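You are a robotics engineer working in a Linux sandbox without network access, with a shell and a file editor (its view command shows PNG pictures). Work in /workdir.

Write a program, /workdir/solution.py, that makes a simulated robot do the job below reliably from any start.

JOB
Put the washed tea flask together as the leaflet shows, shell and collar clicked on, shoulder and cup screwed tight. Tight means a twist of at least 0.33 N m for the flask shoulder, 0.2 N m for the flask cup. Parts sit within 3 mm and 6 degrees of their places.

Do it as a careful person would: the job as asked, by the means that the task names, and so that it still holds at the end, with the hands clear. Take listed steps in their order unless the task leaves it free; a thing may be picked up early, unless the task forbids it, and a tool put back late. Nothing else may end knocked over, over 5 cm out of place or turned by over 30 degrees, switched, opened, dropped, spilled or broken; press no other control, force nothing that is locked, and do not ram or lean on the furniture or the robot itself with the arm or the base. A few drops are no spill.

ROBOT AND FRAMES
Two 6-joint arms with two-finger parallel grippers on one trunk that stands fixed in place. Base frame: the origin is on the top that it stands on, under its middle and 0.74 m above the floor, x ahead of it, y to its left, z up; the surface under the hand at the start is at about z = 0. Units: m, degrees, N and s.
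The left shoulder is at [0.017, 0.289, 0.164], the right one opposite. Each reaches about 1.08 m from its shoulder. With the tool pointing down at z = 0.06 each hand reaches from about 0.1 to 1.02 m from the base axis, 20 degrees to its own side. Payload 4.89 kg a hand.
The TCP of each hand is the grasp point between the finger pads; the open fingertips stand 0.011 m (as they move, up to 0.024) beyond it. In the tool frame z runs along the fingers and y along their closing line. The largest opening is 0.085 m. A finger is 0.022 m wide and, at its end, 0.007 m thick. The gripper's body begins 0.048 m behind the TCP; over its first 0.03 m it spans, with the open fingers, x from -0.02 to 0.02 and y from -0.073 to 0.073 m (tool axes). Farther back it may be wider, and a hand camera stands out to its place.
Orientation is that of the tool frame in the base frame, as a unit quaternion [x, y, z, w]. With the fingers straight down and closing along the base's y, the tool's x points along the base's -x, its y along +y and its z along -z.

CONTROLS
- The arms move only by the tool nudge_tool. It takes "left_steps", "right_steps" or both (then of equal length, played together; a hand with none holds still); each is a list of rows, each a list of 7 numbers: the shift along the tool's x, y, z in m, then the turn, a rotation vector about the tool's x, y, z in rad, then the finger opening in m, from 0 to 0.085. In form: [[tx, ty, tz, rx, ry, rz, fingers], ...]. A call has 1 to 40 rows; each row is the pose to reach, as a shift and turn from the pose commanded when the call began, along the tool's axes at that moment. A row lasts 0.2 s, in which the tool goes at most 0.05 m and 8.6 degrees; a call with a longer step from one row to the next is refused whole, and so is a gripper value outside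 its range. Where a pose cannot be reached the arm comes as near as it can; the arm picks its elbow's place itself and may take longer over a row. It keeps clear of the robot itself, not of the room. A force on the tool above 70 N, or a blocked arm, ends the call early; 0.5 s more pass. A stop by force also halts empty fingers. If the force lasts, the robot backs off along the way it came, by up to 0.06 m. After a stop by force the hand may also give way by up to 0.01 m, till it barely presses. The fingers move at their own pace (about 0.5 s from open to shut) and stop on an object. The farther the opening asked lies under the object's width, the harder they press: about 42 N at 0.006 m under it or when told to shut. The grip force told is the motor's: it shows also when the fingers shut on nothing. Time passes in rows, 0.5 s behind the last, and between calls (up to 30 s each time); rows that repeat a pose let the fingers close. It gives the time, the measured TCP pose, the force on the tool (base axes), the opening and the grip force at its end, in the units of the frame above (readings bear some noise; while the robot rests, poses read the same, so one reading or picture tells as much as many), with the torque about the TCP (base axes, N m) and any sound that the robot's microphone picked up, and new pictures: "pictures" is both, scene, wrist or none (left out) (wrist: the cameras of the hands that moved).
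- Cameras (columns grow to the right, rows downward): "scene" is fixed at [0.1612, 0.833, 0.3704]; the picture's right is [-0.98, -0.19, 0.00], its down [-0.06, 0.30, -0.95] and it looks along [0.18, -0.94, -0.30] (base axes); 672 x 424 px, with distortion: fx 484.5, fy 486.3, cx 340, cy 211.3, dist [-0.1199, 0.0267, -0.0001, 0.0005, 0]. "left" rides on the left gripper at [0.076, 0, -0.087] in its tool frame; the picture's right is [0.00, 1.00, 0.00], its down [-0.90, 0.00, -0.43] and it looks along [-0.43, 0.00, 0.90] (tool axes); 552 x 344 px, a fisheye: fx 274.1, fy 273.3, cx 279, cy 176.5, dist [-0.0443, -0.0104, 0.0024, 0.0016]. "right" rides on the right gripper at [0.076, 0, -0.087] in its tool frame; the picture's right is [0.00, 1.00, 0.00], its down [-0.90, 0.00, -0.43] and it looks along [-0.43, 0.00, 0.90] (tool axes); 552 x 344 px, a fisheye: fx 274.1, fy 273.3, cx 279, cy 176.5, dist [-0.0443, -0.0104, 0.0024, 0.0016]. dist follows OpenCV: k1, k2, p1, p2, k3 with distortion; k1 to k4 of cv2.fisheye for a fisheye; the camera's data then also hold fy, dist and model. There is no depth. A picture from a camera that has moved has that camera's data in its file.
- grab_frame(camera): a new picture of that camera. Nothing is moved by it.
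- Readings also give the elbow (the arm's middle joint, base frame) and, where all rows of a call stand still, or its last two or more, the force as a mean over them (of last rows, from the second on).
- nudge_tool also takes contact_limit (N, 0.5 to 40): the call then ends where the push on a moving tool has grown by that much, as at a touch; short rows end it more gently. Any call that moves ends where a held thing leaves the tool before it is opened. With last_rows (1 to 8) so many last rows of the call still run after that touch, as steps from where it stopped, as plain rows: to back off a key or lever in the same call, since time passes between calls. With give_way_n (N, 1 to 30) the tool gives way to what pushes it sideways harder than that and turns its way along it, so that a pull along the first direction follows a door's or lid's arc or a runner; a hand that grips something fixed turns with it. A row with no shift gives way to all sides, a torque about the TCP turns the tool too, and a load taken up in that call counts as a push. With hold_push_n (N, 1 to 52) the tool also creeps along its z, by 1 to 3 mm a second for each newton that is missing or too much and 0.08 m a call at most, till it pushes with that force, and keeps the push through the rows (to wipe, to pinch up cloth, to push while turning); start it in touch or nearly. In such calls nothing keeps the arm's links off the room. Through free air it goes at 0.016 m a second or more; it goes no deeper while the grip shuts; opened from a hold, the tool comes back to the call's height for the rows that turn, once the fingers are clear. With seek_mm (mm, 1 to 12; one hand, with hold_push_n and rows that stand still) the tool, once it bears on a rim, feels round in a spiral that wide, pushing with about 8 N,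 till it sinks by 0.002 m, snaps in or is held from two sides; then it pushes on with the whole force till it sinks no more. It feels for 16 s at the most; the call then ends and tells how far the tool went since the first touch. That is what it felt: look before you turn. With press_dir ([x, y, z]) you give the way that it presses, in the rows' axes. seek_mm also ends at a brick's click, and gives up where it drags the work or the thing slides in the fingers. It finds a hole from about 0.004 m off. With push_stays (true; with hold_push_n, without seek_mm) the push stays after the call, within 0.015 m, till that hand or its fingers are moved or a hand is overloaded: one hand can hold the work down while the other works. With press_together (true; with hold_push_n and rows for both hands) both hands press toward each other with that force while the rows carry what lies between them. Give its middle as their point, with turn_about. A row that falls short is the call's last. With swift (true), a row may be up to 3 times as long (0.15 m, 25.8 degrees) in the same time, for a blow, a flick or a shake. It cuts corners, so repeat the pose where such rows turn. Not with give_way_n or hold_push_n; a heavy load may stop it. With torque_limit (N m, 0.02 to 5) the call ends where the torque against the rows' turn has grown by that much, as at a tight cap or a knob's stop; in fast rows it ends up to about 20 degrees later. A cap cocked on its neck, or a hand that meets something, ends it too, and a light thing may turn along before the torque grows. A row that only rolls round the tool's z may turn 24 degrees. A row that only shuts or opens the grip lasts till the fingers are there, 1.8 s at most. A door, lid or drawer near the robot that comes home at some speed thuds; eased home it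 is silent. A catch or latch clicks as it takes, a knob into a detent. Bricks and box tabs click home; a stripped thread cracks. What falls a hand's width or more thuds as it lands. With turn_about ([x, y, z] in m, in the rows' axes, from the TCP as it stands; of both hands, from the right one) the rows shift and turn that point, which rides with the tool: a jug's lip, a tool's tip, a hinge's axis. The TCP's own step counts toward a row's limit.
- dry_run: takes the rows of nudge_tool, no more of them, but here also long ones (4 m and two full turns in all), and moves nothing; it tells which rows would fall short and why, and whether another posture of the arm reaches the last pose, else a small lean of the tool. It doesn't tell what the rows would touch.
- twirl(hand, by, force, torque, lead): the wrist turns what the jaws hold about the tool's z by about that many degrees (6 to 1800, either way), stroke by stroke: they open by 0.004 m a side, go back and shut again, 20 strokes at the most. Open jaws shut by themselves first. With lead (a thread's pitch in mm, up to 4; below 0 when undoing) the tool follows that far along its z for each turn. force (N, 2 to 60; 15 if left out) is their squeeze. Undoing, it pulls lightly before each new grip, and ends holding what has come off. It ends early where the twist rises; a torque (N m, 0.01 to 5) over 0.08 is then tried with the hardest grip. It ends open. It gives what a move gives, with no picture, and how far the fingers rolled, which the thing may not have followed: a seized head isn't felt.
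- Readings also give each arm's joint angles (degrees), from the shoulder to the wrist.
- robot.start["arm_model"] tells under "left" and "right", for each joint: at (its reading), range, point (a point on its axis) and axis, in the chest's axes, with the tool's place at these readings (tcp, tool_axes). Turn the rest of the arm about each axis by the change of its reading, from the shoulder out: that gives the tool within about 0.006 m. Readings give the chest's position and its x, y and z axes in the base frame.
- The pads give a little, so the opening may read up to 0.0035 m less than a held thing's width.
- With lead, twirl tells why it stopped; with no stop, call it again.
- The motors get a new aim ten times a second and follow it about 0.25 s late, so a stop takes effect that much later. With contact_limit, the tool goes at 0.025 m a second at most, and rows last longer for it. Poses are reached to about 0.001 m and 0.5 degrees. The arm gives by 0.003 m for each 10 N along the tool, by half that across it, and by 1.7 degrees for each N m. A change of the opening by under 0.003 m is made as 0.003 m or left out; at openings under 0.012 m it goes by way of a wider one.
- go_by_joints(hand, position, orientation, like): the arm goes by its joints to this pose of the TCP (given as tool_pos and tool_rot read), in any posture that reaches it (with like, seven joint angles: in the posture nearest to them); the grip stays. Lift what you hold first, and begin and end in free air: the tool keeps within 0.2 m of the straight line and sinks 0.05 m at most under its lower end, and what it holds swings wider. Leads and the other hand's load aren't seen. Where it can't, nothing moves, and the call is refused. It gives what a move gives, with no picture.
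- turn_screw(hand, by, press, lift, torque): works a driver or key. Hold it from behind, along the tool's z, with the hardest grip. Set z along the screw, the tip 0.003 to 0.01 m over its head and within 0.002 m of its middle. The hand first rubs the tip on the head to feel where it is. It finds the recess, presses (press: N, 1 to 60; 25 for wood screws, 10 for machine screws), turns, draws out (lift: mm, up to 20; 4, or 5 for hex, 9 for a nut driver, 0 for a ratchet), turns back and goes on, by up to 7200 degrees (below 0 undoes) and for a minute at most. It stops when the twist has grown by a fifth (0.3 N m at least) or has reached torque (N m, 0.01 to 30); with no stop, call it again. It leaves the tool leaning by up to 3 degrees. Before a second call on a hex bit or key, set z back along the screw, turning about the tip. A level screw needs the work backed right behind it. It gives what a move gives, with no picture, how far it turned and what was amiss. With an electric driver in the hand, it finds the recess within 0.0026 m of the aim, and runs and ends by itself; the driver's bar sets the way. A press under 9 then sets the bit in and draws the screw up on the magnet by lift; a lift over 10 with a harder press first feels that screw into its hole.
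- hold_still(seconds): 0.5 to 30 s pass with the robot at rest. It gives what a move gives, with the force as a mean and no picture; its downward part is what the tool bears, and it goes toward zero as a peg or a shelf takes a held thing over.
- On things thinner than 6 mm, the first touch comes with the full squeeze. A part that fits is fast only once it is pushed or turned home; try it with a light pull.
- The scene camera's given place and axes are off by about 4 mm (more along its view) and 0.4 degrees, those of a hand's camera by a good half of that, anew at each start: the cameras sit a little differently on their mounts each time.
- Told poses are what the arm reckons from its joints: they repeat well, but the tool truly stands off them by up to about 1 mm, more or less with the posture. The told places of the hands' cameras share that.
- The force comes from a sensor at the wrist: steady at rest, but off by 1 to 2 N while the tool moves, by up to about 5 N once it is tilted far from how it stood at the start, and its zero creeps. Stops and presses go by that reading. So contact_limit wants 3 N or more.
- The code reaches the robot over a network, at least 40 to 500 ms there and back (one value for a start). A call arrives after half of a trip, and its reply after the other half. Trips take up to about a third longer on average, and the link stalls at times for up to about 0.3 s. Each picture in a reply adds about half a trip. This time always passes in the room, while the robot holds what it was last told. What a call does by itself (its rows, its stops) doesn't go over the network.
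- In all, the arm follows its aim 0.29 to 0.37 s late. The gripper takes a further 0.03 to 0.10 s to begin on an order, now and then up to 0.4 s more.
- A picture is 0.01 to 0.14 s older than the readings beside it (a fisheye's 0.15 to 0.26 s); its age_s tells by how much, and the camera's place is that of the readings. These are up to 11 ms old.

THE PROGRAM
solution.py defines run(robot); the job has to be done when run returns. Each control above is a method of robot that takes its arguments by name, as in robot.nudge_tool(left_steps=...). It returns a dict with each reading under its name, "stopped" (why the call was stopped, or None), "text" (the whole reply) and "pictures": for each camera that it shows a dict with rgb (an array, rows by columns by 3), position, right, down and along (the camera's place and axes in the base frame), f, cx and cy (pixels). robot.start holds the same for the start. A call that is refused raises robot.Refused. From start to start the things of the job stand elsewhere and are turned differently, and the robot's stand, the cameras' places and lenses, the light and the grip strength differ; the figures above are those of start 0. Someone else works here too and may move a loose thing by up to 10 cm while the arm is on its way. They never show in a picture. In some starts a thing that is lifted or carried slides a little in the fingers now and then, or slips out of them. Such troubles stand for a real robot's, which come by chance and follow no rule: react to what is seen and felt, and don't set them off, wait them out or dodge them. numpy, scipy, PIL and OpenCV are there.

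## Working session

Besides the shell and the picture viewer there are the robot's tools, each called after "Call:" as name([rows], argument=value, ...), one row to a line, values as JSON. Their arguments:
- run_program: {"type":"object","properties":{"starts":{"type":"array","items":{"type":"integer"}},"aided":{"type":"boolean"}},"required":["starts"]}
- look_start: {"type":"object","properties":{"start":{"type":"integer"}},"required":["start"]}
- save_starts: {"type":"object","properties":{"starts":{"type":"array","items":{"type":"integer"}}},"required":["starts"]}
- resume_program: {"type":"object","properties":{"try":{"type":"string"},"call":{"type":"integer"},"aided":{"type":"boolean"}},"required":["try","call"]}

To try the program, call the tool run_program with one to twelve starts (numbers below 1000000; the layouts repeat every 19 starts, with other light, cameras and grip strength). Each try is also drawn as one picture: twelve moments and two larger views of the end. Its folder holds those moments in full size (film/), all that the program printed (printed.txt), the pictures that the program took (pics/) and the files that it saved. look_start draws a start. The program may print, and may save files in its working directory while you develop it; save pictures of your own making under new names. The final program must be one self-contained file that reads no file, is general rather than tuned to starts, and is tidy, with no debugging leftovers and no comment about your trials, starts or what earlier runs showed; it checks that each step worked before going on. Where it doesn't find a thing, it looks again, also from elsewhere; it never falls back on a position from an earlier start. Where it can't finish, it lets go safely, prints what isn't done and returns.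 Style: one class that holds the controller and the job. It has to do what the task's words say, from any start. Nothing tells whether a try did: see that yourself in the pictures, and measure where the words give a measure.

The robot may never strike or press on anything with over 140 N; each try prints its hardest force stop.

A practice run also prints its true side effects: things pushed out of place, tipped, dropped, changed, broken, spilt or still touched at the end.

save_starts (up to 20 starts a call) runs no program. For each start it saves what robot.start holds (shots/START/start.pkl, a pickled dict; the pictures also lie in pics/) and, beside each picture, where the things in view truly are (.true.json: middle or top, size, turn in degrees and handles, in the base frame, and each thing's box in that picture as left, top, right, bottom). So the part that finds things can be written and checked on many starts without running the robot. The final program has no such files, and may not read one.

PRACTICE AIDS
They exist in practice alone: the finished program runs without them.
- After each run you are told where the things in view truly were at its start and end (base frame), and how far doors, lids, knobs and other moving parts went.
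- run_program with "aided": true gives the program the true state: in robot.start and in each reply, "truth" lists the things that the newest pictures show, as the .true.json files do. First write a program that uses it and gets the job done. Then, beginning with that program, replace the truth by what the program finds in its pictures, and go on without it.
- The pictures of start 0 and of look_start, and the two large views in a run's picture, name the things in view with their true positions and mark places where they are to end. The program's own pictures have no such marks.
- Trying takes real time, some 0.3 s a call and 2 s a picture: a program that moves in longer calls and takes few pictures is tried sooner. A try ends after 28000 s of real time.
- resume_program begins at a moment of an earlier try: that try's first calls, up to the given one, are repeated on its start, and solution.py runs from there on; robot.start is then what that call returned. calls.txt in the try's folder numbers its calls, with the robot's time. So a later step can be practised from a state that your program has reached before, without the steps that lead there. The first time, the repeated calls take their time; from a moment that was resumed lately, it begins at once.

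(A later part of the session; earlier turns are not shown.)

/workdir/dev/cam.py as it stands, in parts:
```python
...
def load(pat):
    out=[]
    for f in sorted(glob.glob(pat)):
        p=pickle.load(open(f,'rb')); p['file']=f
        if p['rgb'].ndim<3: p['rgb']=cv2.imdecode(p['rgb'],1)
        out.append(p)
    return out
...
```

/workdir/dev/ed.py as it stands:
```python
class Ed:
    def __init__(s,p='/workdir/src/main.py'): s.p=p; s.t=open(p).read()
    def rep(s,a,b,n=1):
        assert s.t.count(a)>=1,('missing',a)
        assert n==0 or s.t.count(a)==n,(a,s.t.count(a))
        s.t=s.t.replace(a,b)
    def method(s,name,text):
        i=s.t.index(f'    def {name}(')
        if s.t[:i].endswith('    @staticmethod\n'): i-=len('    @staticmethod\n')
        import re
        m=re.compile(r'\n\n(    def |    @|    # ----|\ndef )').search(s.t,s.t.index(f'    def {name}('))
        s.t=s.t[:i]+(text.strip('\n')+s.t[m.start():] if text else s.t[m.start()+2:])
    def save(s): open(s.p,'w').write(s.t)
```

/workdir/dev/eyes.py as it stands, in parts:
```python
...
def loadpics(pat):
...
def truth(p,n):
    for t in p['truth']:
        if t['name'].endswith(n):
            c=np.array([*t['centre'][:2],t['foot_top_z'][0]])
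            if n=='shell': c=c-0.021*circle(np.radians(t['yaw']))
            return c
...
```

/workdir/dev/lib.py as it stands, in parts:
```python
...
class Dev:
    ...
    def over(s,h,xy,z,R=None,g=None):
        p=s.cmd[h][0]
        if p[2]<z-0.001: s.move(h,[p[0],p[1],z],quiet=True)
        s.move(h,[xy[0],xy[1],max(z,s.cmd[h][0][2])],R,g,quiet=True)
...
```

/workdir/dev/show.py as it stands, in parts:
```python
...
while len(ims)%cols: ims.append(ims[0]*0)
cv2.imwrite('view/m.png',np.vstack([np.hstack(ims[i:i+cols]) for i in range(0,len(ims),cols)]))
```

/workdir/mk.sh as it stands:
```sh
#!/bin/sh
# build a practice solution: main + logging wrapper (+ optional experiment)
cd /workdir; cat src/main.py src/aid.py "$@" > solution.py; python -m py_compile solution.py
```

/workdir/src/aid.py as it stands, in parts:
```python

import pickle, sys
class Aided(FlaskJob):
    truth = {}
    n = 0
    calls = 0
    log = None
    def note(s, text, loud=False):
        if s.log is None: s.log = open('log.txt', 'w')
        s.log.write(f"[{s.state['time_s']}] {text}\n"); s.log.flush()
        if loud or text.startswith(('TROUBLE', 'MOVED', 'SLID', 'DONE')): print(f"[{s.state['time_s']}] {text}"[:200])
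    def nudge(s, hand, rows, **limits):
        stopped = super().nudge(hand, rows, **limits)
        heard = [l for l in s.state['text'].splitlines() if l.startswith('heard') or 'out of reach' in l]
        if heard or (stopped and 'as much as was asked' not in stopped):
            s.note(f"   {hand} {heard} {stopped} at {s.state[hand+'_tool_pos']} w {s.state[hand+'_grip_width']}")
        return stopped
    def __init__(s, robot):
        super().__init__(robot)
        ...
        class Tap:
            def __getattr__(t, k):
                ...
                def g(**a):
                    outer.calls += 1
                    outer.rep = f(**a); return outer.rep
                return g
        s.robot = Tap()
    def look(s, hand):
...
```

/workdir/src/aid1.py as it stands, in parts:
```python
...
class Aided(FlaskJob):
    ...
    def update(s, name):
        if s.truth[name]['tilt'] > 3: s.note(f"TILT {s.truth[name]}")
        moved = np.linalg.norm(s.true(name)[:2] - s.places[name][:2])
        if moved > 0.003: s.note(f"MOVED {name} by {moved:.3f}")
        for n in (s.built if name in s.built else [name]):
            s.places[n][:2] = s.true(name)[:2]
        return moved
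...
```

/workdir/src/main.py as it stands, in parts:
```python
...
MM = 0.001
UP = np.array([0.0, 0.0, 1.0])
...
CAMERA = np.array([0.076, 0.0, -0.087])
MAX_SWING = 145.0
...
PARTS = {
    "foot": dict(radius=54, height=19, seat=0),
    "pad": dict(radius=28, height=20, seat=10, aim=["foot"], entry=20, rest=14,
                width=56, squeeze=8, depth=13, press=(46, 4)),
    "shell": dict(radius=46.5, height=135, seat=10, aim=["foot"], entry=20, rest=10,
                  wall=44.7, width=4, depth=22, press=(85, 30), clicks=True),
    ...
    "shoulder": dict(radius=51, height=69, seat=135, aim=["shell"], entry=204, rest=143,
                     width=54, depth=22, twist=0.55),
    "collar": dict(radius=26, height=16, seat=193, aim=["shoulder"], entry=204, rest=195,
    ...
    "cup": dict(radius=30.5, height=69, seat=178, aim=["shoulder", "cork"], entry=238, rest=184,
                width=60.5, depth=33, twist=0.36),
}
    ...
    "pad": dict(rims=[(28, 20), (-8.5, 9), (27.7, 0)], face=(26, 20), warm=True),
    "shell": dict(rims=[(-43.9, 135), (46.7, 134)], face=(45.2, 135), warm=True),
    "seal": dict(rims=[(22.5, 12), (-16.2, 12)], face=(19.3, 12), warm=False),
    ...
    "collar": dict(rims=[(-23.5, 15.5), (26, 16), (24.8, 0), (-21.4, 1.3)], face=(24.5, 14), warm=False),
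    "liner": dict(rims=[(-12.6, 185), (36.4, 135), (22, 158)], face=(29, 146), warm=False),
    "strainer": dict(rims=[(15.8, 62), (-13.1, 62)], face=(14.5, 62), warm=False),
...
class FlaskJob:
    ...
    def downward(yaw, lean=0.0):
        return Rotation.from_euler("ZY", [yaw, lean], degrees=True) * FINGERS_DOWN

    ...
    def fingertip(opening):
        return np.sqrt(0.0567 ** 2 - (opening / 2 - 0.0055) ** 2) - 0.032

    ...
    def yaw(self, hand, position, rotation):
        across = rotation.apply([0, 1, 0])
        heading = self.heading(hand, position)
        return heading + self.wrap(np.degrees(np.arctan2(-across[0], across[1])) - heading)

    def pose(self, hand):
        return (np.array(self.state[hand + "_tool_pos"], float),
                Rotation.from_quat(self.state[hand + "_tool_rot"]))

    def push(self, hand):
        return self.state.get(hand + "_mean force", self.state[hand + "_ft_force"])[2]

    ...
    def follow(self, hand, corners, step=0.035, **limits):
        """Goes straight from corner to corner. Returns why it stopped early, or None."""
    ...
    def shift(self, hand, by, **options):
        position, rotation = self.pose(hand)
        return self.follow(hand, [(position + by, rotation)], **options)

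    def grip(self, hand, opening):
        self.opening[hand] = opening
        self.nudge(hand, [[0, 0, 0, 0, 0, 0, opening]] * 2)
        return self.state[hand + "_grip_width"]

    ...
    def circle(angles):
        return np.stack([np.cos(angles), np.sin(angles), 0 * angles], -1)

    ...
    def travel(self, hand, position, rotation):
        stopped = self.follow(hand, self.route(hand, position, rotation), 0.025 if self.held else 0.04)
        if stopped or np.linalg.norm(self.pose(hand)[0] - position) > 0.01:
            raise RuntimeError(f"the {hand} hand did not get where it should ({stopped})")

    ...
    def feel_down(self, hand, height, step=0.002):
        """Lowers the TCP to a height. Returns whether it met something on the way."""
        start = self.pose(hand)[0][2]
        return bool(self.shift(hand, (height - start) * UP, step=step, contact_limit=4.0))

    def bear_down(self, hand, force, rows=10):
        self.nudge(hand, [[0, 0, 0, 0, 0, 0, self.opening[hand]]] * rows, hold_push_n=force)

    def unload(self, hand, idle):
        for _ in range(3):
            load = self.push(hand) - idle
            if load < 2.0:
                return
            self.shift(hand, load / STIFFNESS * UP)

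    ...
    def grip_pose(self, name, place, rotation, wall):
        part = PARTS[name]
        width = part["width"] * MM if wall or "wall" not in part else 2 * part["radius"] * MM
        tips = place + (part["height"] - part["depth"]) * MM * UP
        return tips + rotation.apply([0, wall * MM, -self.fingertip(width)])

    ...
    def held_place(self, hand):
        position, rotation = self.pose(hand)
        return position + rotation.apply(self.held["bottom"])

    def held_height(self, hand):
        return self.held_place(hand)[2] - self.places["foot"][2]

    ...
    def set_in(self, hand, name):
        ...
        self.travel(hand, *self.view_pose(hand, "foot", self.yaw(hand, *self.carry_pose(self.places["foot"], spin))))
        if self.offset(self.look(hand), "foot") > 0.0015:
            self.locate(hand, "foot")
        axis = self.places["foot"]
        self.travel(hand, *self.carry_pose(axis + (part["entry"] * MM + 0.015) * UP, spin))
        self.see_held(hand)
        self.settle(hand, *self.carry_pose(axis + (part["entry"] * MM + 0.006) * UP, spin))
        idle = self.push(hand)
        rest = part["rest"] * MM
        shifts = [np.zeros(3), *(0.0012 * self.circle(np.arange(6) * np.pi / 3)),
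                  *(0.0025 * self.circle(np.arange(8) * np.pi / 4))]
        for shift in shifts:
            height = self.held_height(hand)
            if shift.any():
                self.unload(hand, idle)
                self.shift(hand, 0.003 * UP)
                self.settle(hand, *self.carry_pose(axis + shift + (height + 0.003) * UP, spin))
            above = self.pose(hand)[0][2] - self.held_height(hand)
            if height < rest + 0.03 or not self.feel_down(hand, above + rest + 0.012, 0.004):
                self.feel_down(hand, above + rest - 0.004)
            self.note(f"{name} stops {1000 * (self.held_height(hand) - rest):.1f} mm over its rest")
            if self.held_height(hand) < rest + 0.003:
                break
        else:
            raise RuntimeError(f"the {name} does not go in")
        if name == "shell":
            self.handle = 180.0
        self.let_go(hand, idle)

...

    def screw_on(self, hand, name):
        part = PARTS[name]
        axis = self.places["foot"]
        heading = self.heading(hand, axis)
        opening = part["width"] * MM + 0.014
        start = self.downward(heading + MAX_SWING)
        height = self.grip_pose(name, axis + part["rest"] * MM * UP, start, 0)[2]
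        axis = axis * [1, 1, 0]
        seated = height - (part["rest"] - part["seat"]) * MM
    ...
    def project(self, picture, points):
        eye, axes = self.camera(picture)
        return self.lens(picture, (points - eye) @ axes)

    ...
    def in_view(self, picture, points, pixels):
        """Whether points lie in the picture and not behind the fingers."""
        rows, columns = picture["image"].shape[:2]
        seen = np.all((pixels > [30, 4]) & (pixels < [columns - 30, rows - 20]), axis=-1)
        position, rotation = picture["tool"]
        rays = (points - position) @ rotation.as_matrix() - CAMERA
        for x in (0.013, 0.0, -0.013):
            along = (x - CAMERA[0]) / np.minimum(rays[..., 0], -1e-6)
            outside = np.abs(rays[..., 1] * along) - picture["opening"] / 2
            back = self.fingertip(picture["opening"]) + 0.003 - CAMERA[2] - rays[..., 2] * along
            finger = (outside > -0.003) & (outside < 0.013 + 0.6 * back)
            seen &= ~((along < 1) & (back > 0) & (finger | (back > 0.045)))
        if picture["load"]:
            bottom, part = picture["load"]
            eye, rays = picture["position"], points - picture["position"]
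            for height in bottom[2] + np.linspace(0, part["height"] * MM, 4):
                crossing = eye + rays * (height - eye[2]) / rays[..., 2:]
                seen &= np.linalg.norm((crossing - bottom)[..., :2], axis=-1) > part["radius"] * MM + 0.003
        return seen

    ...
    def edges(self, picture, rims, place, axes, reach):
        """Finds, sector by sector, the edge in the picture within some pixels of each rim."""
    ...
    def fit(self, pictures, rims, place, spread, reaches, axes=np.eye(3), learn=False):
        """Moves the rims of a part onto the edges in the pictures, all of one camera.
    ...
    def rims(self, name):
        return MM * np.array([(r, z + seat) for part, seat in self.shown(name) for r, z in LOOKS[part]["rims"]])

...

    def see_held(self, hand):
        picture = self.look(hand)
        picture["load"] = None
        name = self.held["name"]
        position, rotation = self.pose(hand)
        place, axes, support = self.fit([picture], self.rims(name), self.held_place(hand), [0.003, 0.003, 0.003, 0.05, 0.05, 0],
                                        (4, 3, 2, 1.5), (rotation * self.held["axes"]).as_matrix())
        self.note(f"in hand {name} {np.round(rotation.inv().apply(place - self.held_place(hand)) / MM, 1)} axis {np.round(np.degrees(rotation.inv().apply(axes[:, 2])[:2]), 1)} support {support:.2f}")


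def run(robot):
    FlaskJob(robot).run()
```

```bash
cd /workdir; grep -v "shot \|candidate\|fitted\|offset\|located\|torque grew" runs/026_start113/log.txt | cut -c1-130 | sed -n 49,62p;  grep "twist" runs/026_start113/log.txt | cut -c1-70 | head -7; cat > dev/inhand1.py <<'E'
import sys,glob; sys.path.insert(0,'dev'); sys.path.insert(0,'src')
from eyes import loadpics,truth,np,pickle
from main import *
class J(FlaskJob):
    def __init__(s):
        class R: start={}
        super().__init__(R)
    def note(s,t): pass
    def take(s,p):
        p.update(hand=p['cam'],opening=p['w']); p.setdefault('load',None)
        s.mounts[p['cam']]=p['mount']; s.doubts[p['cam']]=p['doubt']; s.built=p['built']; s.places=dict(p['places'])
        return p
if __name__=='__main__':
  for run in sys.argv[1:]:
    A=loadpics(f'runs/{run}/shot*pick*')+loadpics(f'runs/{run}/shot*see_held*'); A.sort(key=lambda p:p['file'])
    for p in A:
        j=J(); j.take(p); p['load']=None; n=p['tag'].split('_')[-1]; pos,rot=p['tool']
        if p['held']:
            pl=pos+rot.apply(p['held']['bottom']); ax=(rot*Rotation.from_quat(p['held']['axes'])).as_matrix()
        else: pl=j.places[n]; ax=np.eye(3)
        q,a,sup=j.fit([p],j.rims(n),pl,[.003,.003,0,0,0,0],(4,3,2,1.5),ax)
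        t=truth(p,n)
        print(run[-3:],p['cam'][0],p['tag'].ljust(18),rot.inv().apply(q-pl)[:2]*1e3,'%.2f'%sup,'truth',rot.inv().apply(t-pl)*1e3)
E
python dev/inhand1.py 026_start112 026_start113
```

```text
[467.4] seal pressed with 12.3 N, -1.1 mm over its seat, clicked False
[471.6] ===== shoulder call 304
[489.3] locate error right foot [-0.1  1.3  0. ] mount [ 1.1  0.1  2.5 -2.1  1.8 -2.8]
[500.7] locate error right shoulder [-0.5  1.4  0. ] mount [ 1.2  0.1  2.5 -2.3  1.9 -2.8]
[516.3] in hand shoulder [-0.2  1.4 -0.3] axis [ 0.5 -0.1] support 0.59
[516.3] held shoulder true-believed [-0.6  0.4  0. ] tilt 0 w 0.0541 gf 34.5
[528.0] in hand shoulder [-0.3  1.3 -0.9] axis [0.7 0. ] support 0.63
[528.0] held shoulder true-believed [-0.8  0.2 -0.2] tilt 0 w 0.0541 gf 35.4
[537.3] shoulder stops 3.7 mm over its rest
[543.2] shoulder stops 3.5 mm over its rest
[549.4] shoulder stops 3.8 mm over its rest
[555.4] shoulder stops 3.8 mm over its rest
[561.5] shoulder stops 3.8 mm over its rest
[568.0] shoulder stops 0.4 mm over its rest
[596.6] shoulder twist 0.05 yaw -50.2 z 5.6 None
[599.8] shoulder twist 0.06 yaw -110.4 z 4.9 None
[622.3] shoulder twist 0.05 yaw -50.1 z 2.3 None
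[625.4] shoulder twist 0.06 yaw -110.0 z 2.0 None
[645.6] shoulder twist -0.21 yaw 53.7 z 0.6 stopped in row 23 (right h
[652.7] shoulder twist -0.10 yaw 33.4 z -4.3 stopped in row 17 (right 
[653.9] shoulder twist -0.16 yaw 32.8 z -4.3 stopped in row 3 (right h
112 l pick_pad           [0.2  0.14] 0.86 truth [ 0.04 -0.03  0.  ]
112 l see_held_pad       [0.04 0.19] 0.41 truth [0.24 0.62 0.  ]
112 l see_held_pad       [-0.08  0.57] 0.40 truth [-0.04  0.17  0.4 ]
112 r pick_shell         [0.13 0.25] 0.66 truth [-0.95 -1.7   0.  ]
112 r see_held_shell     [0.1  0.48] 0.22 truth [0.83 0.49 0.09]
112 r see_held_shell     [ 0.13 -0.03] 0.19 truth [-0.44 -0.04  0.5 ]
112 l pick_liner         [-0.36 -0.13] 0.36 truth [-0.01 -0.25  0.  ]
112 l see_held_liner     [0.2  0.89] 0.36 truth [-0.01  0.59  0.  ]
112 l see_held_liner     [-0.03  0.97] 0.42 truth [0.11 0.88 0.3 ]
112 l pick_seal          [0.15 0.03] 0.86 truth [-0.07  0.   -0.  ]
112 l see_held_seal      [0.73 0.61] 0.69 truth [ 1.04  0.96 -0.  ]
112 l see_held_seal      [0.41 0.85] 0.60 truth [ 1.14  0.89 -0.1 ]
112 r pick_shoulder      [-0.13 -0.21] 0.58 truth [-0.87 -1.69  0.  ]
112 r see_held_shoulder  [0.01 1.28] 0.53 truth [-1.1   0.01  0.  ]
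112 r see_held_shoulder  [0.04 1.4 ] 0.46 truth [-0.72  0.13 -0.2 ]
113 l pick_pad           [-0.2  -0.06] 0.88 truth [-0.28  0.04  0.  ]
113 l see_held_pad       [-0.89  0.02] 0.39 truth [-0.36  0.34  0.  ]
113 l see_held_pad       [-0.43 -0.05] 0.33 truth [-0.05  0.24  0.  ]
113 r pick_shell         [-0.41  0.21] 0.69 truth [-0.27 -1.22  0.  ]
113 r see_held_shell     [0.71 1.72] 0.52 truth [ 0.01 -0.16  0.  ]
113 r see_held_shell     [-0.29  0.65] 0.57 truth [0.63 0.44 0.56]
113 r pick_liner         [0.   0.05] 0.49 truth [-1.11 -1.29  0.01]
113 r see_held_liner     [-0.13  1.94] 0.48 truth [-1.01  0.13  0.  ]
113 r see_held_liner     [-0.43  2.51] 0.49 truth [-0.8   0.93  0.8 ]
113 l pick_seal          [-0.05  0.21] 0.84 truth [ 0.49 -0.13  0.  ]
113 l see_held_seal      [0.65 0.19] 0.75 truth [0.5 0.5 0. ]
113 l see_held_seal      [ 0.58 -0.24] 0.69 truth [0.73 0.29 0.5 ]
113 r pick_shoulder      [-0.01  0.02] 0.63 truth [-0.37 -1.47  0.  ]
113 r see_held_shoulder  [0.25 1.28] 0.47 truth [-0.56  0.43  0.  ]
113 r see_held_shoulder  [0.31 1.26] 0.50 truth [-0.81  0.16 -0.19]
```

```bash
cd /workdir; cat > dev/over.py <<'E'
import sys,glob; sys.path.insert(0,'dev'); sys.path.insert(0,'src')
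from inhand1 import *
# over.py zoom cols x0 y0 x1 y1 files : overlays believed rims of the subject of each picture
z=float(sys.argv[1]); cols=int(sys.argv[2]); x0,y0,x1,y1=map(int,sys.argv[3:7]); ims=[]
for f in sys.argv[7:]:
  for p in loadpics(f):
    j=J(); j.take(p); n=p['tag'].split('_')[-1]; pos,rot=p['tool']; ax=np.eye(3)
    if 'see_held' in p['tag']:
        p['load']=None; pl=pos+rot.apply(p['held']['bottom']); ax=(rot*Rotation.from_quat(p['held']['axes'])).as_matrix()
    else:
        if 'set_in' in p['tag'] or n not in j.places: n='foot'
        pl=j.places[n]
    q,a,sup=j.fit([p],j.rims(n),pl,[.003,.003,0,0,0,0],(4,3,2,1.5),ax)
    P,N,O,W=j.edges(p,j.rims(n),q,a,1.5); uv=j.project(p,P)
    im=cv2.resize((255*(p['rgb'][y0:y1,x0:x1,::-1]/255.)**0.7).astype(np.uint8),None,fx=z,fy=z,interpolation=cv2.INTER_CUBIC).copy()
    for u,o,w in zip(uv,O,W):
        cv2.circle(im,tuple(np.int32(((u-[x0,y0]+.5)*z-.5)*8)),14,(0,255,0) if abs(o)<.5 and w>.5 else (255,128,0),-1,cv2.LINE_AA,3)
    cv2.putText(im,p['file'].split('/')[1][9:]+' '+p['file'].split('shot_')[1][:-4]+' %.2f'%sup,(3,14),0,0.5,(0,255,255)); ims.append(im)
while len(ims)%cols: ims.append(ims[0]*0)
cv2.imwrite('view/m.png',np.vstack([np.hstack(ims[i:i+cols]) for i in range(0,len(ims),cols)]))
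E
python dev/over.py 1.5 3 90 20 470 300 'runs/026_start112/shot*see_held_shell*' 'runs/026_start112/shot*set_in_shell*' 'runs/026_start113/shot*see_held_shell*' 'runs/026_start113/shot*set_in_shell*' 'runs/026_start112/shot*see_held_liner*' 'runs/026_start112/shot*set_in_liner*'
```

```text
(no output)
```

View /workdir/view/m.png

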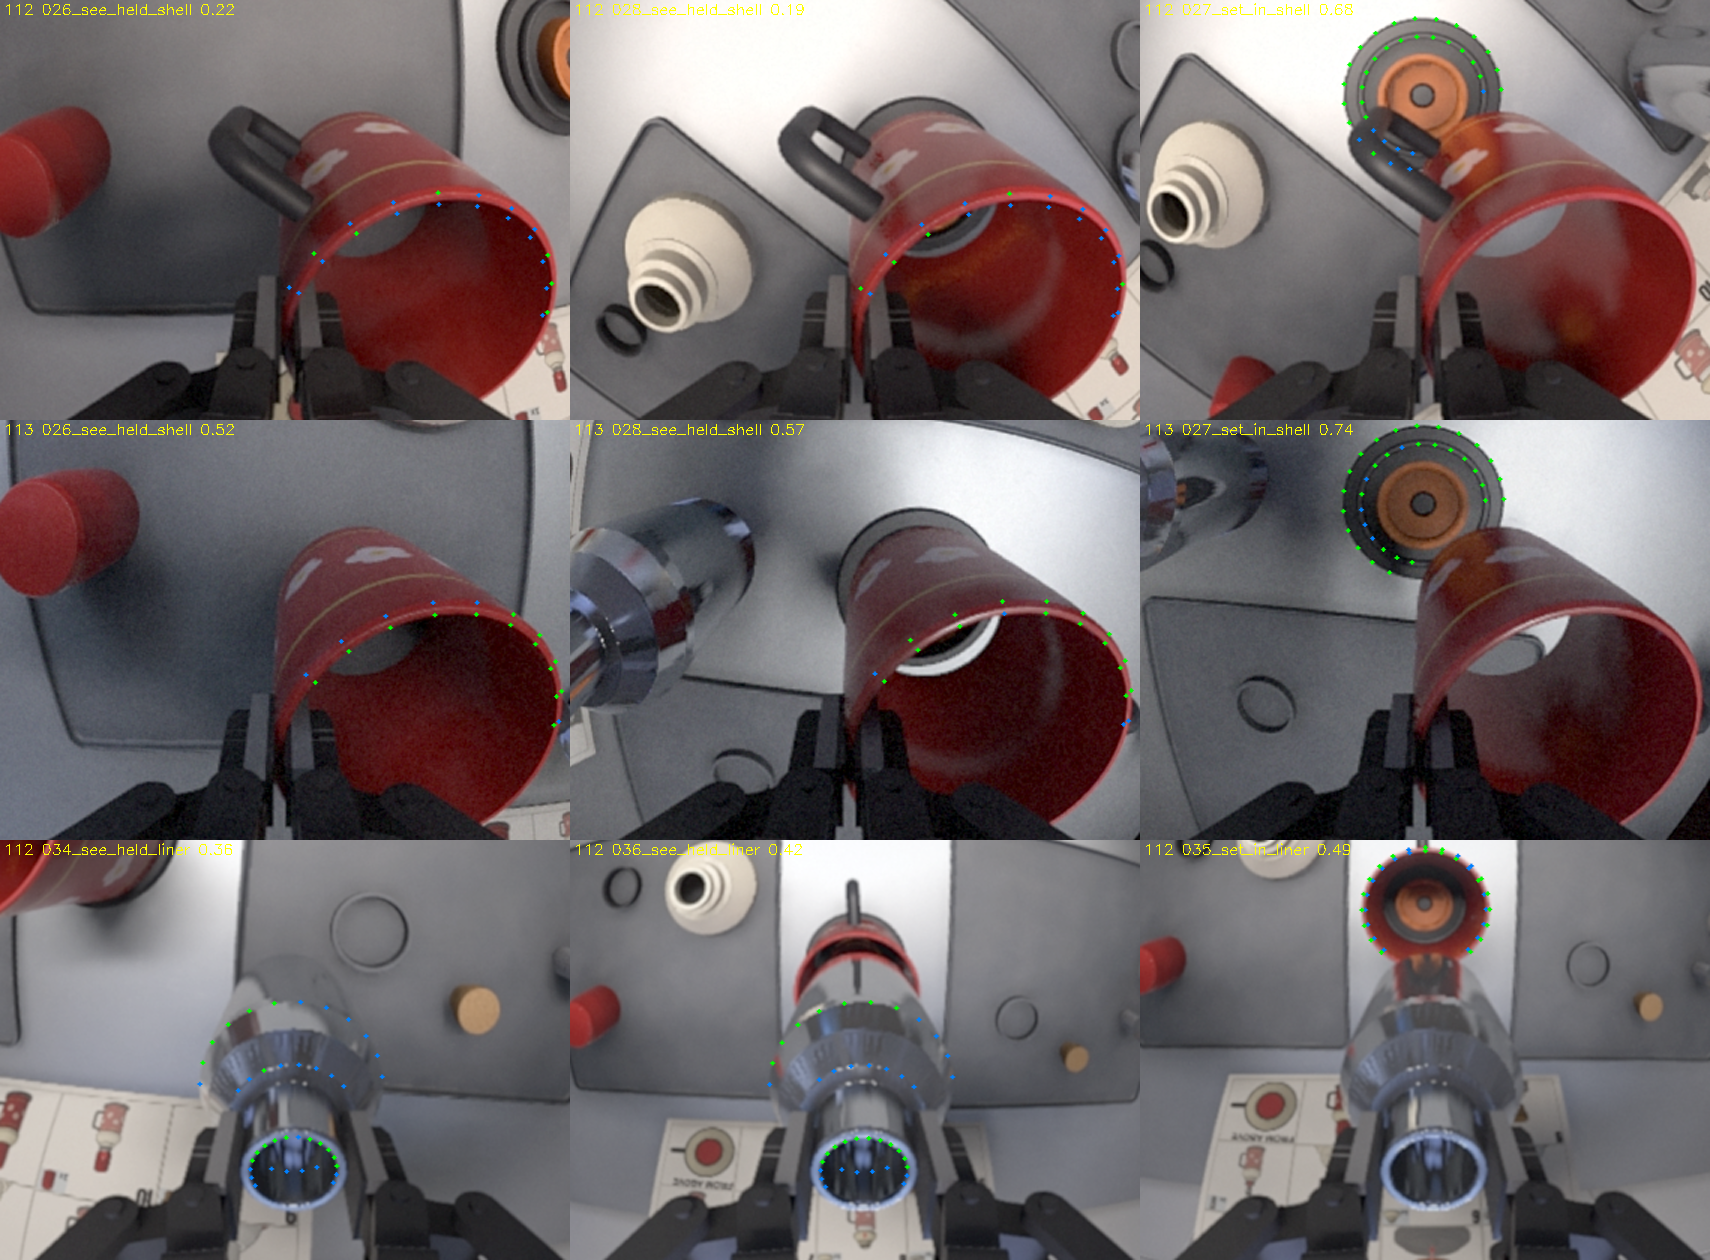

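```bash
cd /workdir; python - <<'E'
import sys; sys.path.insert(0,'/workdir/dev')
from ed import Ed
e=Ed()
e.rep('''            back = self.fingertip(picture["opening"]) + 0.003 - CAMERA[2] - rays[..., 2] * along
            finger = (outside > -0.003) & (outside < 0.013 + 0.6 * back)
            seen &= ~((along < 1) & (back > 0) & (finger | (back > 0.045)))
''','''            depth = CAMERA[2] + rays[..., 2] * along
            back = self.fingertip(picture["opening"]) + 0.003 - depth
            finger = (back > 0) & (outside > -0.002) & (outside < 0.013 + 0.6 * back)
            seen &= ~((along < 1) & (finger | (depth < -0.035)))
''')
e.rep('''rims=[(-12.6, 185), (36.4, 135), (22, 158)]''','''rims=[(-12.6, 185), (15.7, 185), (36.4, 135), (22, 158)]''')
e.rep('''rims=[(-43.9, 135), (46.7, 134)]''','''rims=[(-43.9, 135), (46.7, 134), (46.5, 0)]''')
e.rep('width=54, depth=22, twist=0.55','width=54, depth=22, twist=0.48, push=28')
e.rep('depth=33, twist=0.36','depth=33, twist=0.28, push=18')
e.method('screw_on','''
    def turn_stroke(self, hand, name, heading, zero):
        """Turns the gripped part as far as the wrist goes or till it is tight. Returns the twist."""
        part = PARTS[name]
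        self.bear_down(hand, 8, 4)
        room = self.yaw(hand, *self.pose(hand)) - heading + MAX_SWING
        rows = [[0, 0, 0, 0, 0, np.radians(angle), 0.0] for angle in np.linspace(0, room, 40)[1:]]
        stopped = self.nudge(hand, rows + rows[-1:], hold_push_n=8, torque_limit=0.13)
        twist = self.state[hand + "_torque"][2] - zero
        self.note(f"{name} ran: twist {twist:.2f} yaw {self.yaw(hand, *self.pose(hand)) - heading:.1f} z {1000 * self.pose(hand)[0][2]:.1f} {stopped}")
        if not stopped and twist < 0.12:
            return twist
        self.bear_down(hand, part["push"], 8)
        for _ in range(25):
            if twist >= part["twist"] or self.yaw(hand, *self.pose(hand)) < heading - MAX_SWING - 10:
                break
            angle = np.radians(7 if twist < 0.12 else 3)
            self.nudge(hand, [[0, 0, 0, 0, 0, angle * share, 0.0] for share in (0.5, 1, 1)], hold_push_n=part["push"])
            twist = self.state[hand + "_torque"][2] - zero
            self.note(f"{name} twist {twist:.2f} yaw {self.yaw(hand, *self.pose(hand)) - heading:.1f} at {np.round(1000 * self.pose(hand)[0], 1)} push {self.push(hand):.1f}")
        return twist

    def screw_on(self, hand, name):
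        part = PARTS[name]
        heading = self.heading(hand, self.places["foot"])
        opening = part["width"] * MM + 0.014
        start = self.downward(heading + MAX_SWING)
        position = self.grip_pose(name, self.places["foot"] + part["rest"] * MM * UP, start, 0)
        seated = position[2] - (part["rest"] - part["seat"]) * MM
        self.grip(hand, opening)
        self.travel(hand, position + (part["depth"] * MM + 0.015) * UP, start)
        self.feel_down(hand, position[2], 0.004)
        for _ in range(6):
            idle, zero = self.push(hand), self.state[hand + "_torque"][2]
            self.grip(hand, 0.0)
            twist = self.turn_stroke(hand, name, heading, zero)
            self.unload(hand, idle)
            self.grip(hand, opening)
            if twist >= part["twist"]:
                break
            now = self.yaw(hand, *self.pose(hand))
            position[2] = max(position[2] - 0.004 * (heading + MAX_SWING - now) / 360, seated)
            self.follow(hand, [(position, self.downward(yaw)) for yaw in np.linspace(now, heading + MAX_SWING, 3)[1:]])
        self.shift(hand, (part["depth"] * MM + 0.025) * UP, step=0.01)
        if twist < part["twist"]:
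            raise RuntimeError(f"the {name} does not come tight")
''')
e.method('see_held','''
    def see_held(self, hand):
        picture = self.look(hand)
        picture["load"] = None
        name = self.held["name"]
        position, rotation = self.pose(hand)
        axes = (rotation * self.held["axes"]).as_matrix()
        place, turned, support = self.fit([picture], self.rims(name), self.held_place(hand), [0.003, 0.003, 0.003, 0.05, 0.05, 0], (4, 3, 2, 1.5), axes)
        self.note(f"in hand free {name} {np.round(rotation.inv().apply(place - self.held_place(hand)) / MM, 1)} axis {np.round(np.degrees(rotation.inv().apply(turned[:, 2])[:2]), 1)} support {support:.2f}")
        place, _, support = self.fit([picture], self.rims(name), self.held_place(hand), [0.002, 0.002, 0, 0, 0, 0], (5, 4, 3, 2), axes)
        self.note(f"in hand flat {name} {np.round(rotation.inv().apply(place - self.held_place(hand)) / MM, 1)} support {support:.2f}")
        self.held["bottom"] = rotation.inv().apply(place - position)
''')
e.rep('''            self.note(f"{name} stops {1000 * (self.held_height(hand) - rest):.1f} mm over its rest")
''','''            self.note(f"{name} stops {1000 * (self.held_height(hand) - rest):.1f} mm over its rest, off {np.round((self.held_place(hand) - axis)[:2] / MM, 1)} F {np.round(self.state[hand + '_ft_force'] - wrench[:3], 1)} T {np.round(self.state[hand + '_torque'] - wrench[3:], 3)}")
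''')
e.rep('''        rest = part["rest"] * MM
        shifts''','''        wrench = np.r_[self.state[hand + "_ft_force"], self.state[hand + "_torque"]]
        rest = part["rest"] * MM
        shifts''')
e.save()
e=Ed('/workdir/src/aid.py')
e.rep('''                    outer.calls += 1
''','''                    outer.calls += 1
                    if outer.calls > outer.limit or time.time() - T0 > 2400: raise SystemExit('WATCHDOG')
''')
e.rep('import pickle, sys\n','import pickle, sys, time\nT0 = time.time()\n')
e.rep('''    calls = 0
''','''    calls = 0
    limit = 900
    def resume(s, folder, call):
        s.__dict__.update(pickle.load(open(f'/workdir/runs/{folder}/state_{call}.pkl', 'rb')))
        s.n = 100; return s
''')
e.save()
E
./mk.sh; python dev/inhand1.py 026_start112 026_start113 | grep -E "shell|liner"
```

```text
112 r pick_shell         [0.2  0.23] 0.56 truth [-0.95 -1.7   0.  ]
112 r see_held_shell     [0.19 0.5 ] 0.27 truth [0.83 0.49 0.09]
112 r see_held_shell     [1.73 1.31] 0.45 truth [-0.44 -0.04  0.5 ]
112 l pick_liner         [-0.36 -0.18] 0.48 truth [-0.01 -0.25  0.  ]
112 l see_held_liner     [-0.37  0.5 ] 0.40 truth [-0.01  0.59  0.  ]
112 l see_held_liner     [-0.24  0.79] 0.42 truth [0.11 0.88 0.3 ]
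113 r pick_shell         [-0.34  0.17] 0.59 truth [-0.27 -1.22  0.  ]
113 r see_held_shell     [0.8  1.53] 0.41 truth [ 0.01 -0.16  0.  ]
113 r see_held_shell     [-0.26  0.64] 0.36 truth [0.63 0.44 0.56]
113 r pick_liner         [ 0.02 -0.03] 0.49 truth [-1.11 -1.29  0.01]
113 r see_held_liner     [-0.04  1.96] 0.50 truth [-1.01  0.13  0.  ]
113 r see_held_liner     [-0.04  1.68] 0.32 truth [-0.8   0.93  0.8 ]
```

Call:
run_program(starts=[114,115,116,117,118,119], aided=true)

```text
start 114: the program ran to its end; ended at 1186 s after 654 calls; force stops 0; side effects: none; picture: runs/027_start114/film.png
truly, at the start (base frame, m): flask foot middle [0.287, -0.057, 0.01], turned -96.0 degrees; liner pad middle [0.26, 0.115, 0.014], turned -90.0 degrees; flask liner middle [0.457, -0.023, 0.093], turned 5.0 degrees; neck seal middle [0.341, 0.32, 0.01], turned 156.0 degrees; tea strainer middle [0.337, 0.239, 0.035], turned -88.0 degrees; flask cork middle [0.387, 0.253, 0.02], turned -75.0 degrees; flask shell middle [0.397, -0.238, 0.072], turned -81.0 degrees; flask shoulder middle [0.209, -0.228, 0.039], turned -87.0 degrees; pouring collar middle [0.201, -0.344, 0.012], turned -87.0 degrees; flask cup middle [0.329, -0.405, 0.039], turned -13.0 degrees; tea flask leaflet middle [0.64, -0.016, 0.133], turned -92.0 degrees; grey draining tray middle [0.35, 0.215, 0.007], turned -90.0 degrees; grey draining tray middle [0.299, -0.308, 0.006], turned -87.0 degrees
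truly, at the end (base frame, m): flask foot middle [0.301, -0.044, 0.01], turned -136.0 degrees; flask shell middle [0.285, -0.03, 0.079], turned 138.0 degrees; flask shoulder middle [0.301, -0.044, 0.171], turned -123.0 degrees; flask cup middle [0.301, -0.044, 0.218], turned -117.0 degrees; grey draining tray middle [0.299, -0.308, 0.006], turned -87.0 degrees; grey draining tray middle [0.35, 0.215, 0.007], turned -90.0 degrees; tea flask leaflet middle [0.64, -0.016, 0.133], turned -92.0 degrees
[576.2] MOVED foot [0.287, -0.057, 0.01] -> [0.291, -0.053, 0.01] tilt 0 (locate_foot)
[1183.5] TROUBLE the cup does not come tight
[1184.6] MOVED foot [0.291, -0.053, 0.01] -> [0.301, -0.044, 0.01] tilt 0 (recover_)

start 115: the program ran to its end; ended at 935 s after 452 calls; force stops 0; side effects: none; picture: runs/027_start115/film.png
truly, at the start (base frame, m): flask foot middle [0.288, -0.08, 0.01], turned 175.0 degrees; liner pad middle [0.25, 0.067, 0.014], turned -88.0 degrees; flask liner middle [0.365, 0.051, 0.097], turned 125.0 degrees; neck seal middle [0.418, 0.287, 0.01], turned 88.0 degrees; tea strainer middle [0.311, 0.169, 0.035], turned 60.0 degrees; flask cork middle [0.311, 0.23, 0.02], turned 79.0 degrees; flask shell middle [0.398, -0.286, 0.072], turned -33.0 degrees; flask shoulder middle [0.236, -0.264, 0.039], turned -87.0 degrees; pouring collar middle [0.227, -0.38, 0.012], turned -87.0 degrees; flask cup middle [0.334, -0.434, 0.039], turned -67.0 degrees; tea flask leaflet middle [0.63, -0.15, 0.133], turned -90.0 degrees; grey draining tray middle [0.325, -0.345, 0.006], turned -87.0 degrees; grey draining tray middle [0.337, 0.17, 0.007], turned -88.0 degrees
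truly, at the end (base frame, m): flask foot middle [0.287, -0.077, 0.01], turned 81.0 degrees; flask liner middle [0.287, -0.077, 0.112], turned 38.0 degrees; tea strainer middle [0.311, 0.169, 0.035], turned 60.0 degrees; flask cork middle [0.311, 0.23, 0.02], turned 79.0 degrees; flask shell middle [0.287, -0.056, 0.078], turned 88.0 degrees; flask shoulder middle [0.287, -0.077, 0.17], turned -168.0 degrees; pouring collar middle [0.287, -0.077, 0.202], turned -102.0 degrees; flask cup middle [0.334, -0.434, 0.039], turned -67.0 degrees; grey draining tray middle [0.337, 0.17, 0.007], turned -88.0 degrees; grey draining tray middle [0.325, -0.345, 0.006], turned -87.0 degrees; tea flask leaflet middle [0.63, -0.15, 0.133], turned -90.0 degrees; purple towel middle [0.295, 0.588, 0.015], its own corners [[0.346, 0.549, 0.001], [0.317, 0.641, 0.001], [0.213, 0.679, 0.002], [0.256, 0.433, 0.012]], 44% lying open
[157.5] MOVED pad [0.25, 0.067, 0.014] -> [0.25, 0.064, 0.014] tilt 0 (see_held_pad)
[701.7] MOVED foot [0.29, -0.08, 0.01] -> [0.287, -0.078, 0.01] tilt 0 (locate_foot)
[930.1] TROUBLE the strainer is no longer where it was

start 116: the program ran to its end; ended at 860 s after 451 calls; force stops 0; side effects: none; picture: runs/027_start116/film.png
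truly, at the start (base frame, m): flask foot middle [0.35, 0.068, 0.01], turned -95.0 degrees; liner pad middle [0.371, 0.197, 0.014], turned 92.0 degrees; flask liner middle [0.495, 0.21, 0.097], turned 96.0 degrees; neck seal middle [0.489, 0.326, 0.01], turned 78.0 degrees; tea strainer middle [0.301, 0.421, 0.035], turned -77.0 degrees; flask cork middle [0.378, 0.372, 0.02], turned 7.0 degrees; flask shell middle [0.43, -0.122, 0.072], turned -1.0 degrees; flask shoulder middle [0.293, -0.09, 0.039], turned -91.0 degrees; pouring collar middle [0.277, -0.205, 0.012], turned -91.0 degrees; flask cup middle [0.424, -0.304, 0.039], turned -169.0 degrees; grey draining tray middle [0.377, -0.176, 0.006], turned -91.0 degrees; tea flask leaflet middle [0.691, 0.063, 0.133], turned -88.0 degrees; grey draining tray middle [0.4, 0.315, 0.007], turned -90.0 degrees
truly, at the end (base frame, m): flask foot middle [0.351, 0.067, 0.01], turned -99.0 degrees; flask liner middle [0.35, 0.068, 0.112], turned 88.0 degrees; tea strainer middle [0.301, 0.421, 0.035], turned -76.0 degrees; flask cork middle [0.378, 0.372, 0.02], turned 7.0 degrees; flask shell middle [0.329, 0.069, 0.078], turned 176.0 degrees; flask shoulder middle [0.351, 0.067, 0.17], turned -81.0 degrees; pouring collar middle [0.351, 0.067, 0.202], turned -90.0 degrees; flask cup middle [0.424, -0.304, 0.039], turned -169.0 degrees; grey draining tray middle [0.4, 0.315, 0.007], turned -90.0 degrees; purple towel middle [0.345, 0.738, 0.015], its own corners [[0.396, 0.699, 0.001], [0.368, 0.791, 0.001], [0.264, 0.829, 0.002], [0.306, 0.582, 0.012]], 44% lying open; grey draining tray middle [0.377, -0.176, 0.006], turned -91.0 degrees
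[855.9] TROUBLE the strainer is no longer where it was

start 117: the program ran to its end; ended at 346 s after 210 calls; force stops 0; side effects: teaflask shell is still touched; picture: runs/027_start117/film.png
truly, at the start (base frame, m): flask foot middle [0.251, -0.074, 0.01], turned -86.0 degrees; liner pad middle [0.192, 0.072, 0.014], turned 10.0 degrees; flask liner middle [0.315, 0.13, 0.097], turned 48.0 degrees; neck seal middle [0.19, 0.288, 0.01], turned 132.0 degrees; tea strainer middle [0.264, 0.29, 0.035], turned 53.0 degrees; flask cork middle [0.191, 0.216, 0.02], turned -164.0 degrees; flask shell middle [0.394, -0.225, 0.072], turned -158.0 degrees; flask shoulder middle [0.215, -0.24, 0.039], turned -90.0 degrees; pouring collar middle [0.2, -0.355, 0.012], turned -90.0 degrees; flask cup middle [0.324, -0.431, 0.039], turned 175.0 degrees; tea flask leaflet middle [0.594, -0.058, 0.133], turned -91.0 degrees; grey draining tray middle [0.3, -0.325, 0.006], turned -90.0 degrees; grey draining tray middle [0.3, 0.165, 0.007], turned -90.0 degrees
truly, at the end (base frame, m): flask foot middle [0.255, -0.075, 0.01], turned -87.0 degrees; liner pad middle [0.255, -0.075, 0.02], turned 4.0 degrees; flask liner middle [0.315, 0.13, 0.097], turned 48.0 degrees; neck seal middle [0.19, 0.288, 0.01], turned 132.0 degrees; tea strainer middle [0.264, 0.29, 0.035], turned 53.0 degrees; flask cork middle [0.191, 0.216, 0.02], turned -164.0 degrees; flask shell middle [0.234, -0.075, 0.079], turned 178.0 degrees; flask shoulder middle [0.215, -0.24, 0.039], turned -90.0 degrees; pouring collar middle [0.2, -0.355, 0.012], turned -90.0 degrees; flask cup middle [0.324, -0.431, 0.039], turned 175.0 degrees; grey draining tray middle [0.3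, -0.325, 0.006], turned -90.0 degrees; grey draining tray middle [0.3, 0.165, 0.007], turned -90.0 degrees; tea flask leaflet middle [0.594, -0.058, 0.133], turned -91.0 degrees; purple towel middle [0.245, 0.588, 0.015], its own corners [[0.296, 0.549, 0.001], [0.268, 0.641, 0.001], [0.164, 0.679, 0.002], [0.206, 0.432, 0.012]], 44% lying open
[342.6] TROUBLE the shell does not go in
[343.8] MOVED foot [0.251, -0.074, 0.01] -> [0.255, -0.075, 0.01] tilt 0 (recover_shell)

start 118: the program ran to its end; ended at 913 s after 553 calls; force stops 0; side effects: none; picture: runs/027_start118/film.png
truly, at the start (base frame, m): flask foot middle [0.355, 0.022, 0.01], turned -94.0 degrees; liner pad middle [0.31, 0.165, 0.014], turned -90.0 degrees; flask liner middle [0.517, 0.025, 0.093], turned -62.0 degrees; neck seal middle [0.504, 0.261, 0.01], turned 159.0 degrees; tea strainer middle [0.369, 0.247, 0.035], turned -14.0 degrees; flask cork middle [0.387, 0.31, 0.02], turned -115.0 degrees; flask shell middle [0.468, -0.145, 0.072], turned 173.0 degrees; flask shoulder middle [0.306, -0.145, 0.039], turned -87.0 degrees; pouring collar middle [0.297, -0.261, 0.012], turned -87.0 degrees; flask cup middle [0.371, -0.349, 0.039], turned 132.0 degrees; grey draining tray middle [0.395, -0.226, 0.006], turned -87.0 degrees; tea flask leaflet middle [0.69, -0.006, 0.133], turned -89.0 degrees; grey draining tray middle [0.4, 0.265, 0.007], turned -90.0 degrees
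truly, at the end (base frame, m): flask foot middle [0.356, 0.021, 0.01], turned -90.0 degrees; flask liner middle [0.356, 0.021, 0.112], turned -62.0 degrees; tea strainer middle [0.356, 0.02, 0.193], turned -18.0 degrees; flask cork middle [0.356, 0.02, 0.223], turned -111.0 degrees; flask shell middle [0.335, 0.02, 0.078], turned -178.0 degrees; flask shoulder middle [0.356, 0.021, 0.17], turned -77.0 degrees; pouring collar middle [0.356, 0.021, 0.202], turned -75.0 degrees; flask cup middle [0.372, -0.371, 0.044], turned 130.0 degrees; grey draining tray middle [0.395, -0.226, 0.006], turned -87.0 degrees; grey draining tray middle [0.4, 0.265, 0.007], turned -90.0 degrees
[910.2] TROUBLE the right hand did not get where it should (stopped in row 5 (right hand): the held thing left the tool; the commanded pose is now the measured one)

start 119: the program ran to its end; ended at 982 s after 582 calls; force stops 0; side effects: none; picture: runs/027_start119/film.png
truly, at the start (base frame, m): flask foot middle [0.371, 0.005, 0.01], turned -110.0 degrees; liner pad middle [0.344, 0.129, 0.014], turned -19.0 degrees; flask liner middle [0.514, 0.124, 0.097], turned -58.0 degrees; neck seal middle [0.365, 0.263, 0.01], turned 24.0 degrees; tea strainer middle [0.479, 0.278, 0.035], turned -45.0 degrees; flask cork middle [0.417, 0.379, 0.02], turned 39.0 degrees; flask shell middle [0.442, -0.2, 0.072], turned -56.0 degrees; flask shoulder middle [0.277, -0.159, 0.039], turned -92.0 degrees; pouring collar middle [0.257, -0.273, 0.012], turned -92.0 degrees; flask cup middle [0.384, -0.353, 0.039], turned 104.0 degrees; tea flask leaflet middle [0.68, -0.008, 0.133], turned -89.0 degrees; grey draining tray middle [0.392, 0.254, 0.007], turned -90.0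 degrees; grey draining tray middle [0.359, -0.248, 0.006], turned -92.0 degrees
truly, at the end (base frame, m): flask foot middle [0.37, 0.006, 0.01], turned -115.0 degrees; flask liner middle [0.37, 0.006, 0.112], turned -61.0 degrees; tea strainer middle [0.37, 0.006, 0.193], turned -42.0 degrees; flask cork middle [0.371, 0.006, 0.223], turned 45.0 degrees; flask shell middle [0.349, 0.009, 0.078], turned 173.0 degrees; flask shoulder middle [0.37, 0.006, 0.17], turned -95.0 degrees; pouring collar middle [0.37, 0.006, 0.202], turned -101.0 degrees; flask cup middle [0.37, 0.006, 0.213], turned -64.0 degrees; grey draining tray middle [0.392, 0.254, 0.007], turned -90.0 degrees; grey draining tray middle [0.359, -0.248, 0.006], turned -92.0 degrees
```

```bash
cd /workdir; cat > dev/sum.sh <<'E'
#!/bin/sh
# one line per part and run
for d in "$@"; do echo "== $d"; awk '
/=====/ {if (l) print l; l=$1" "$3"("$5"):"; next}
/ stops /{l=l" "$4; next}
/ pressed with/{l=l" | press "$5"N "$7"mm "$NF; next}
/ ran: /{l=l" ran"$5"@"$7; next}
/ twist /{l=l" "$4; next}
/TROUBLE|SLID|left the tool|blocked|thud|crack|70 N/{s=$0; l=l" !!"substr(s,1,90)}
END{print l}' $d/log.txt | cut -c1-260; done
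E
chmod +x dev/sum.sh; dev/sum.sh runs/027*
```

```text
== runs/027_start114
[71.6] pad(42): 1.6 | press -0.1N -1.3mm False
[161.8] shell(90): 1.1 | press 25.4N -1.1mm True
[245.5] liner(144): 7.5 0.2 | press 0.9N -1.0mm False
[333.5] seal(199): -1.7 | press 11.0N -1.8mm False
[414.3] shoulder(249): 3.4 2.2 ran0.04@-144.9 ran0.01@-144.9 ran-0.04@-0.1 0.35 0.41 0.49
[571.0] collar(324): -0.5 | press 24.5N -1.3mm True !![722.7]    right [] stopped in row 3 (right hand): the held thing left the tool; the comma
[722.7] strainer(426): 0.2 | press 4.8N -1.2mm False
[807.1] cork(478): -0.5 | press 8.8N -1.5mm False
[881.6] cup(529): 0.4 !![966.7]    right [] stopped in row 3 (right hand): the held thing left the tool; the comma ran0.00@139.7 0.05 0.09 0.08 0.10 0.07 0.07 0.10 0.09 0.09 0.09 0.07 0.06 0.06 0.07 0.07 0.07 0.07 0.07 0.06 0.07 0.07 0.07 0.07 0.08 0.08 ran0.1
== runs/027_start115
[86.5] pad(42): 2.6 | press 2.1N -1.0mm False
[195.1] shell(91): 1.0 | press 26.6N -0.5mm True
[298.6] liner(144): 0.1 | press 2.1N -0.4mm False
[397.7] seal(196): 0.1 | press 11.3N -0.4mm False
[496.3] shoulder(247): 0.0 ran0.02@-144.9 ran0.06@-144.9 ran-0.07@-48.0 0.07 0.17 0.15 0.13 0.23 0.21 0.41 0.44 0.48
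[697.2] collar(322): -0.6 | press 26.1N -0.8mm True !![882.6]    right [] stopped in row 2 (right hand): the held thing left the tool; the comma
[884.5] strainer(422): !![930.1] TROUBLE the strainer is no longer where it was
== runs/027_start116
[78.7] pad(42): 2.3 | press 1.0N -1.1mm False
[174.7] shell(90): 1.2 | press 24.9N -0.6mm True
[269.9] liner(143): -0.0 | press 0.0N -0.7mm False
[362.9] seal(193): -0.4 | press 10.4N -1.2mm False
[449.9] shoulder(243): -0.0 ran0.06@-144.9 ran0.08@-144.9 ran-0.15@26.1 0.35 0.37 0.30 0.41 0.47 0.54
[624.8] collar(315): 6.7 6.7 -0.7 | press 25.1N -1.5mm True !![726.4]    right [] stopped in row 2 (right hand): the held thing left the tool; the comma
[728.2] strainer(377): !![855.9] TROUBLE the strainer is no longer where it was
== runs/027_start117
[77.1] pad(42): 2.1 | press 1.5N -0.5mm False
[174.4] shell(91): 9.2 11.1 11.6 9.6 4.5 4.8 4.4 4.4 4.4 4.5 4.6 4.3 4.4 4.4 4.4 !![342.6] TROUBLE the shell does not go in
== runs/027_start118
[69.8] pad(42): 1.0 | press 0.7N -0.8mm False
[157.7] shell(91): 1.6 | press 25.5N -0.4mm True
[243.9] liner(144): -0.2 | press 1.4N -0.6mm False
[321.3] seal(196): -0.4 | press 11.4N -1.1mm False
[394.8] shoulder(246): 0.1 ran0.05@-144.9 ran0.04@-144.7 ran-0.18@25.6 0.54
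[549.1] collar(313): -0.9 | press 24.8N -1.2mm True !![627.1]    right [] stopped in row 1 (right hand): the held thing left the tool; the comma
[627.1] strainer(364): -1.7 | press 6.0N -0.5mm False
[705.7] cork(417): -0.1 | press 9.7N -0.7mm False
[781.5] cup(469): !![910.2]    right [] stopped in row 5 (right hand): the held thing left the tool; the comma !![910.2] TROUBLE the right hand did not get where it should (stopped in row 5 (right hand):
== runs/027_start119
[69.5] pad(42): 2.1 | press 1.0N -0.1mm False
[156.1] shell(91): 1.2 | press 25.4N -1.3mm True
[239.4] liner(146): -0.1 | press 1.1N -0.0mm False
[317.8] seal(197): 0.0 | press 10.9N -0.6mm False
[392.1] shoulder(249): -0.1 ran0.06@-144.8 ran0.08@-144.7 ran-0.18@25.9 0.33 0.39 0.44 0.48
[624.5] collar(361): -0.7 | press 25.0N -1.8mm True !![700.9]    right [] stopped in row 2 (right hand): the held thing left the tool; the comma
[702.4] strainer(413): -0.1 | press 6.8N -0.0mm False
[782.0] cork(467): 0.1 | press 10.1N -0.3mm False
[855.3] cup(519): 0.2 ran0.04@-144.8 ran-0.16@-85.7 0.27 0.31
```

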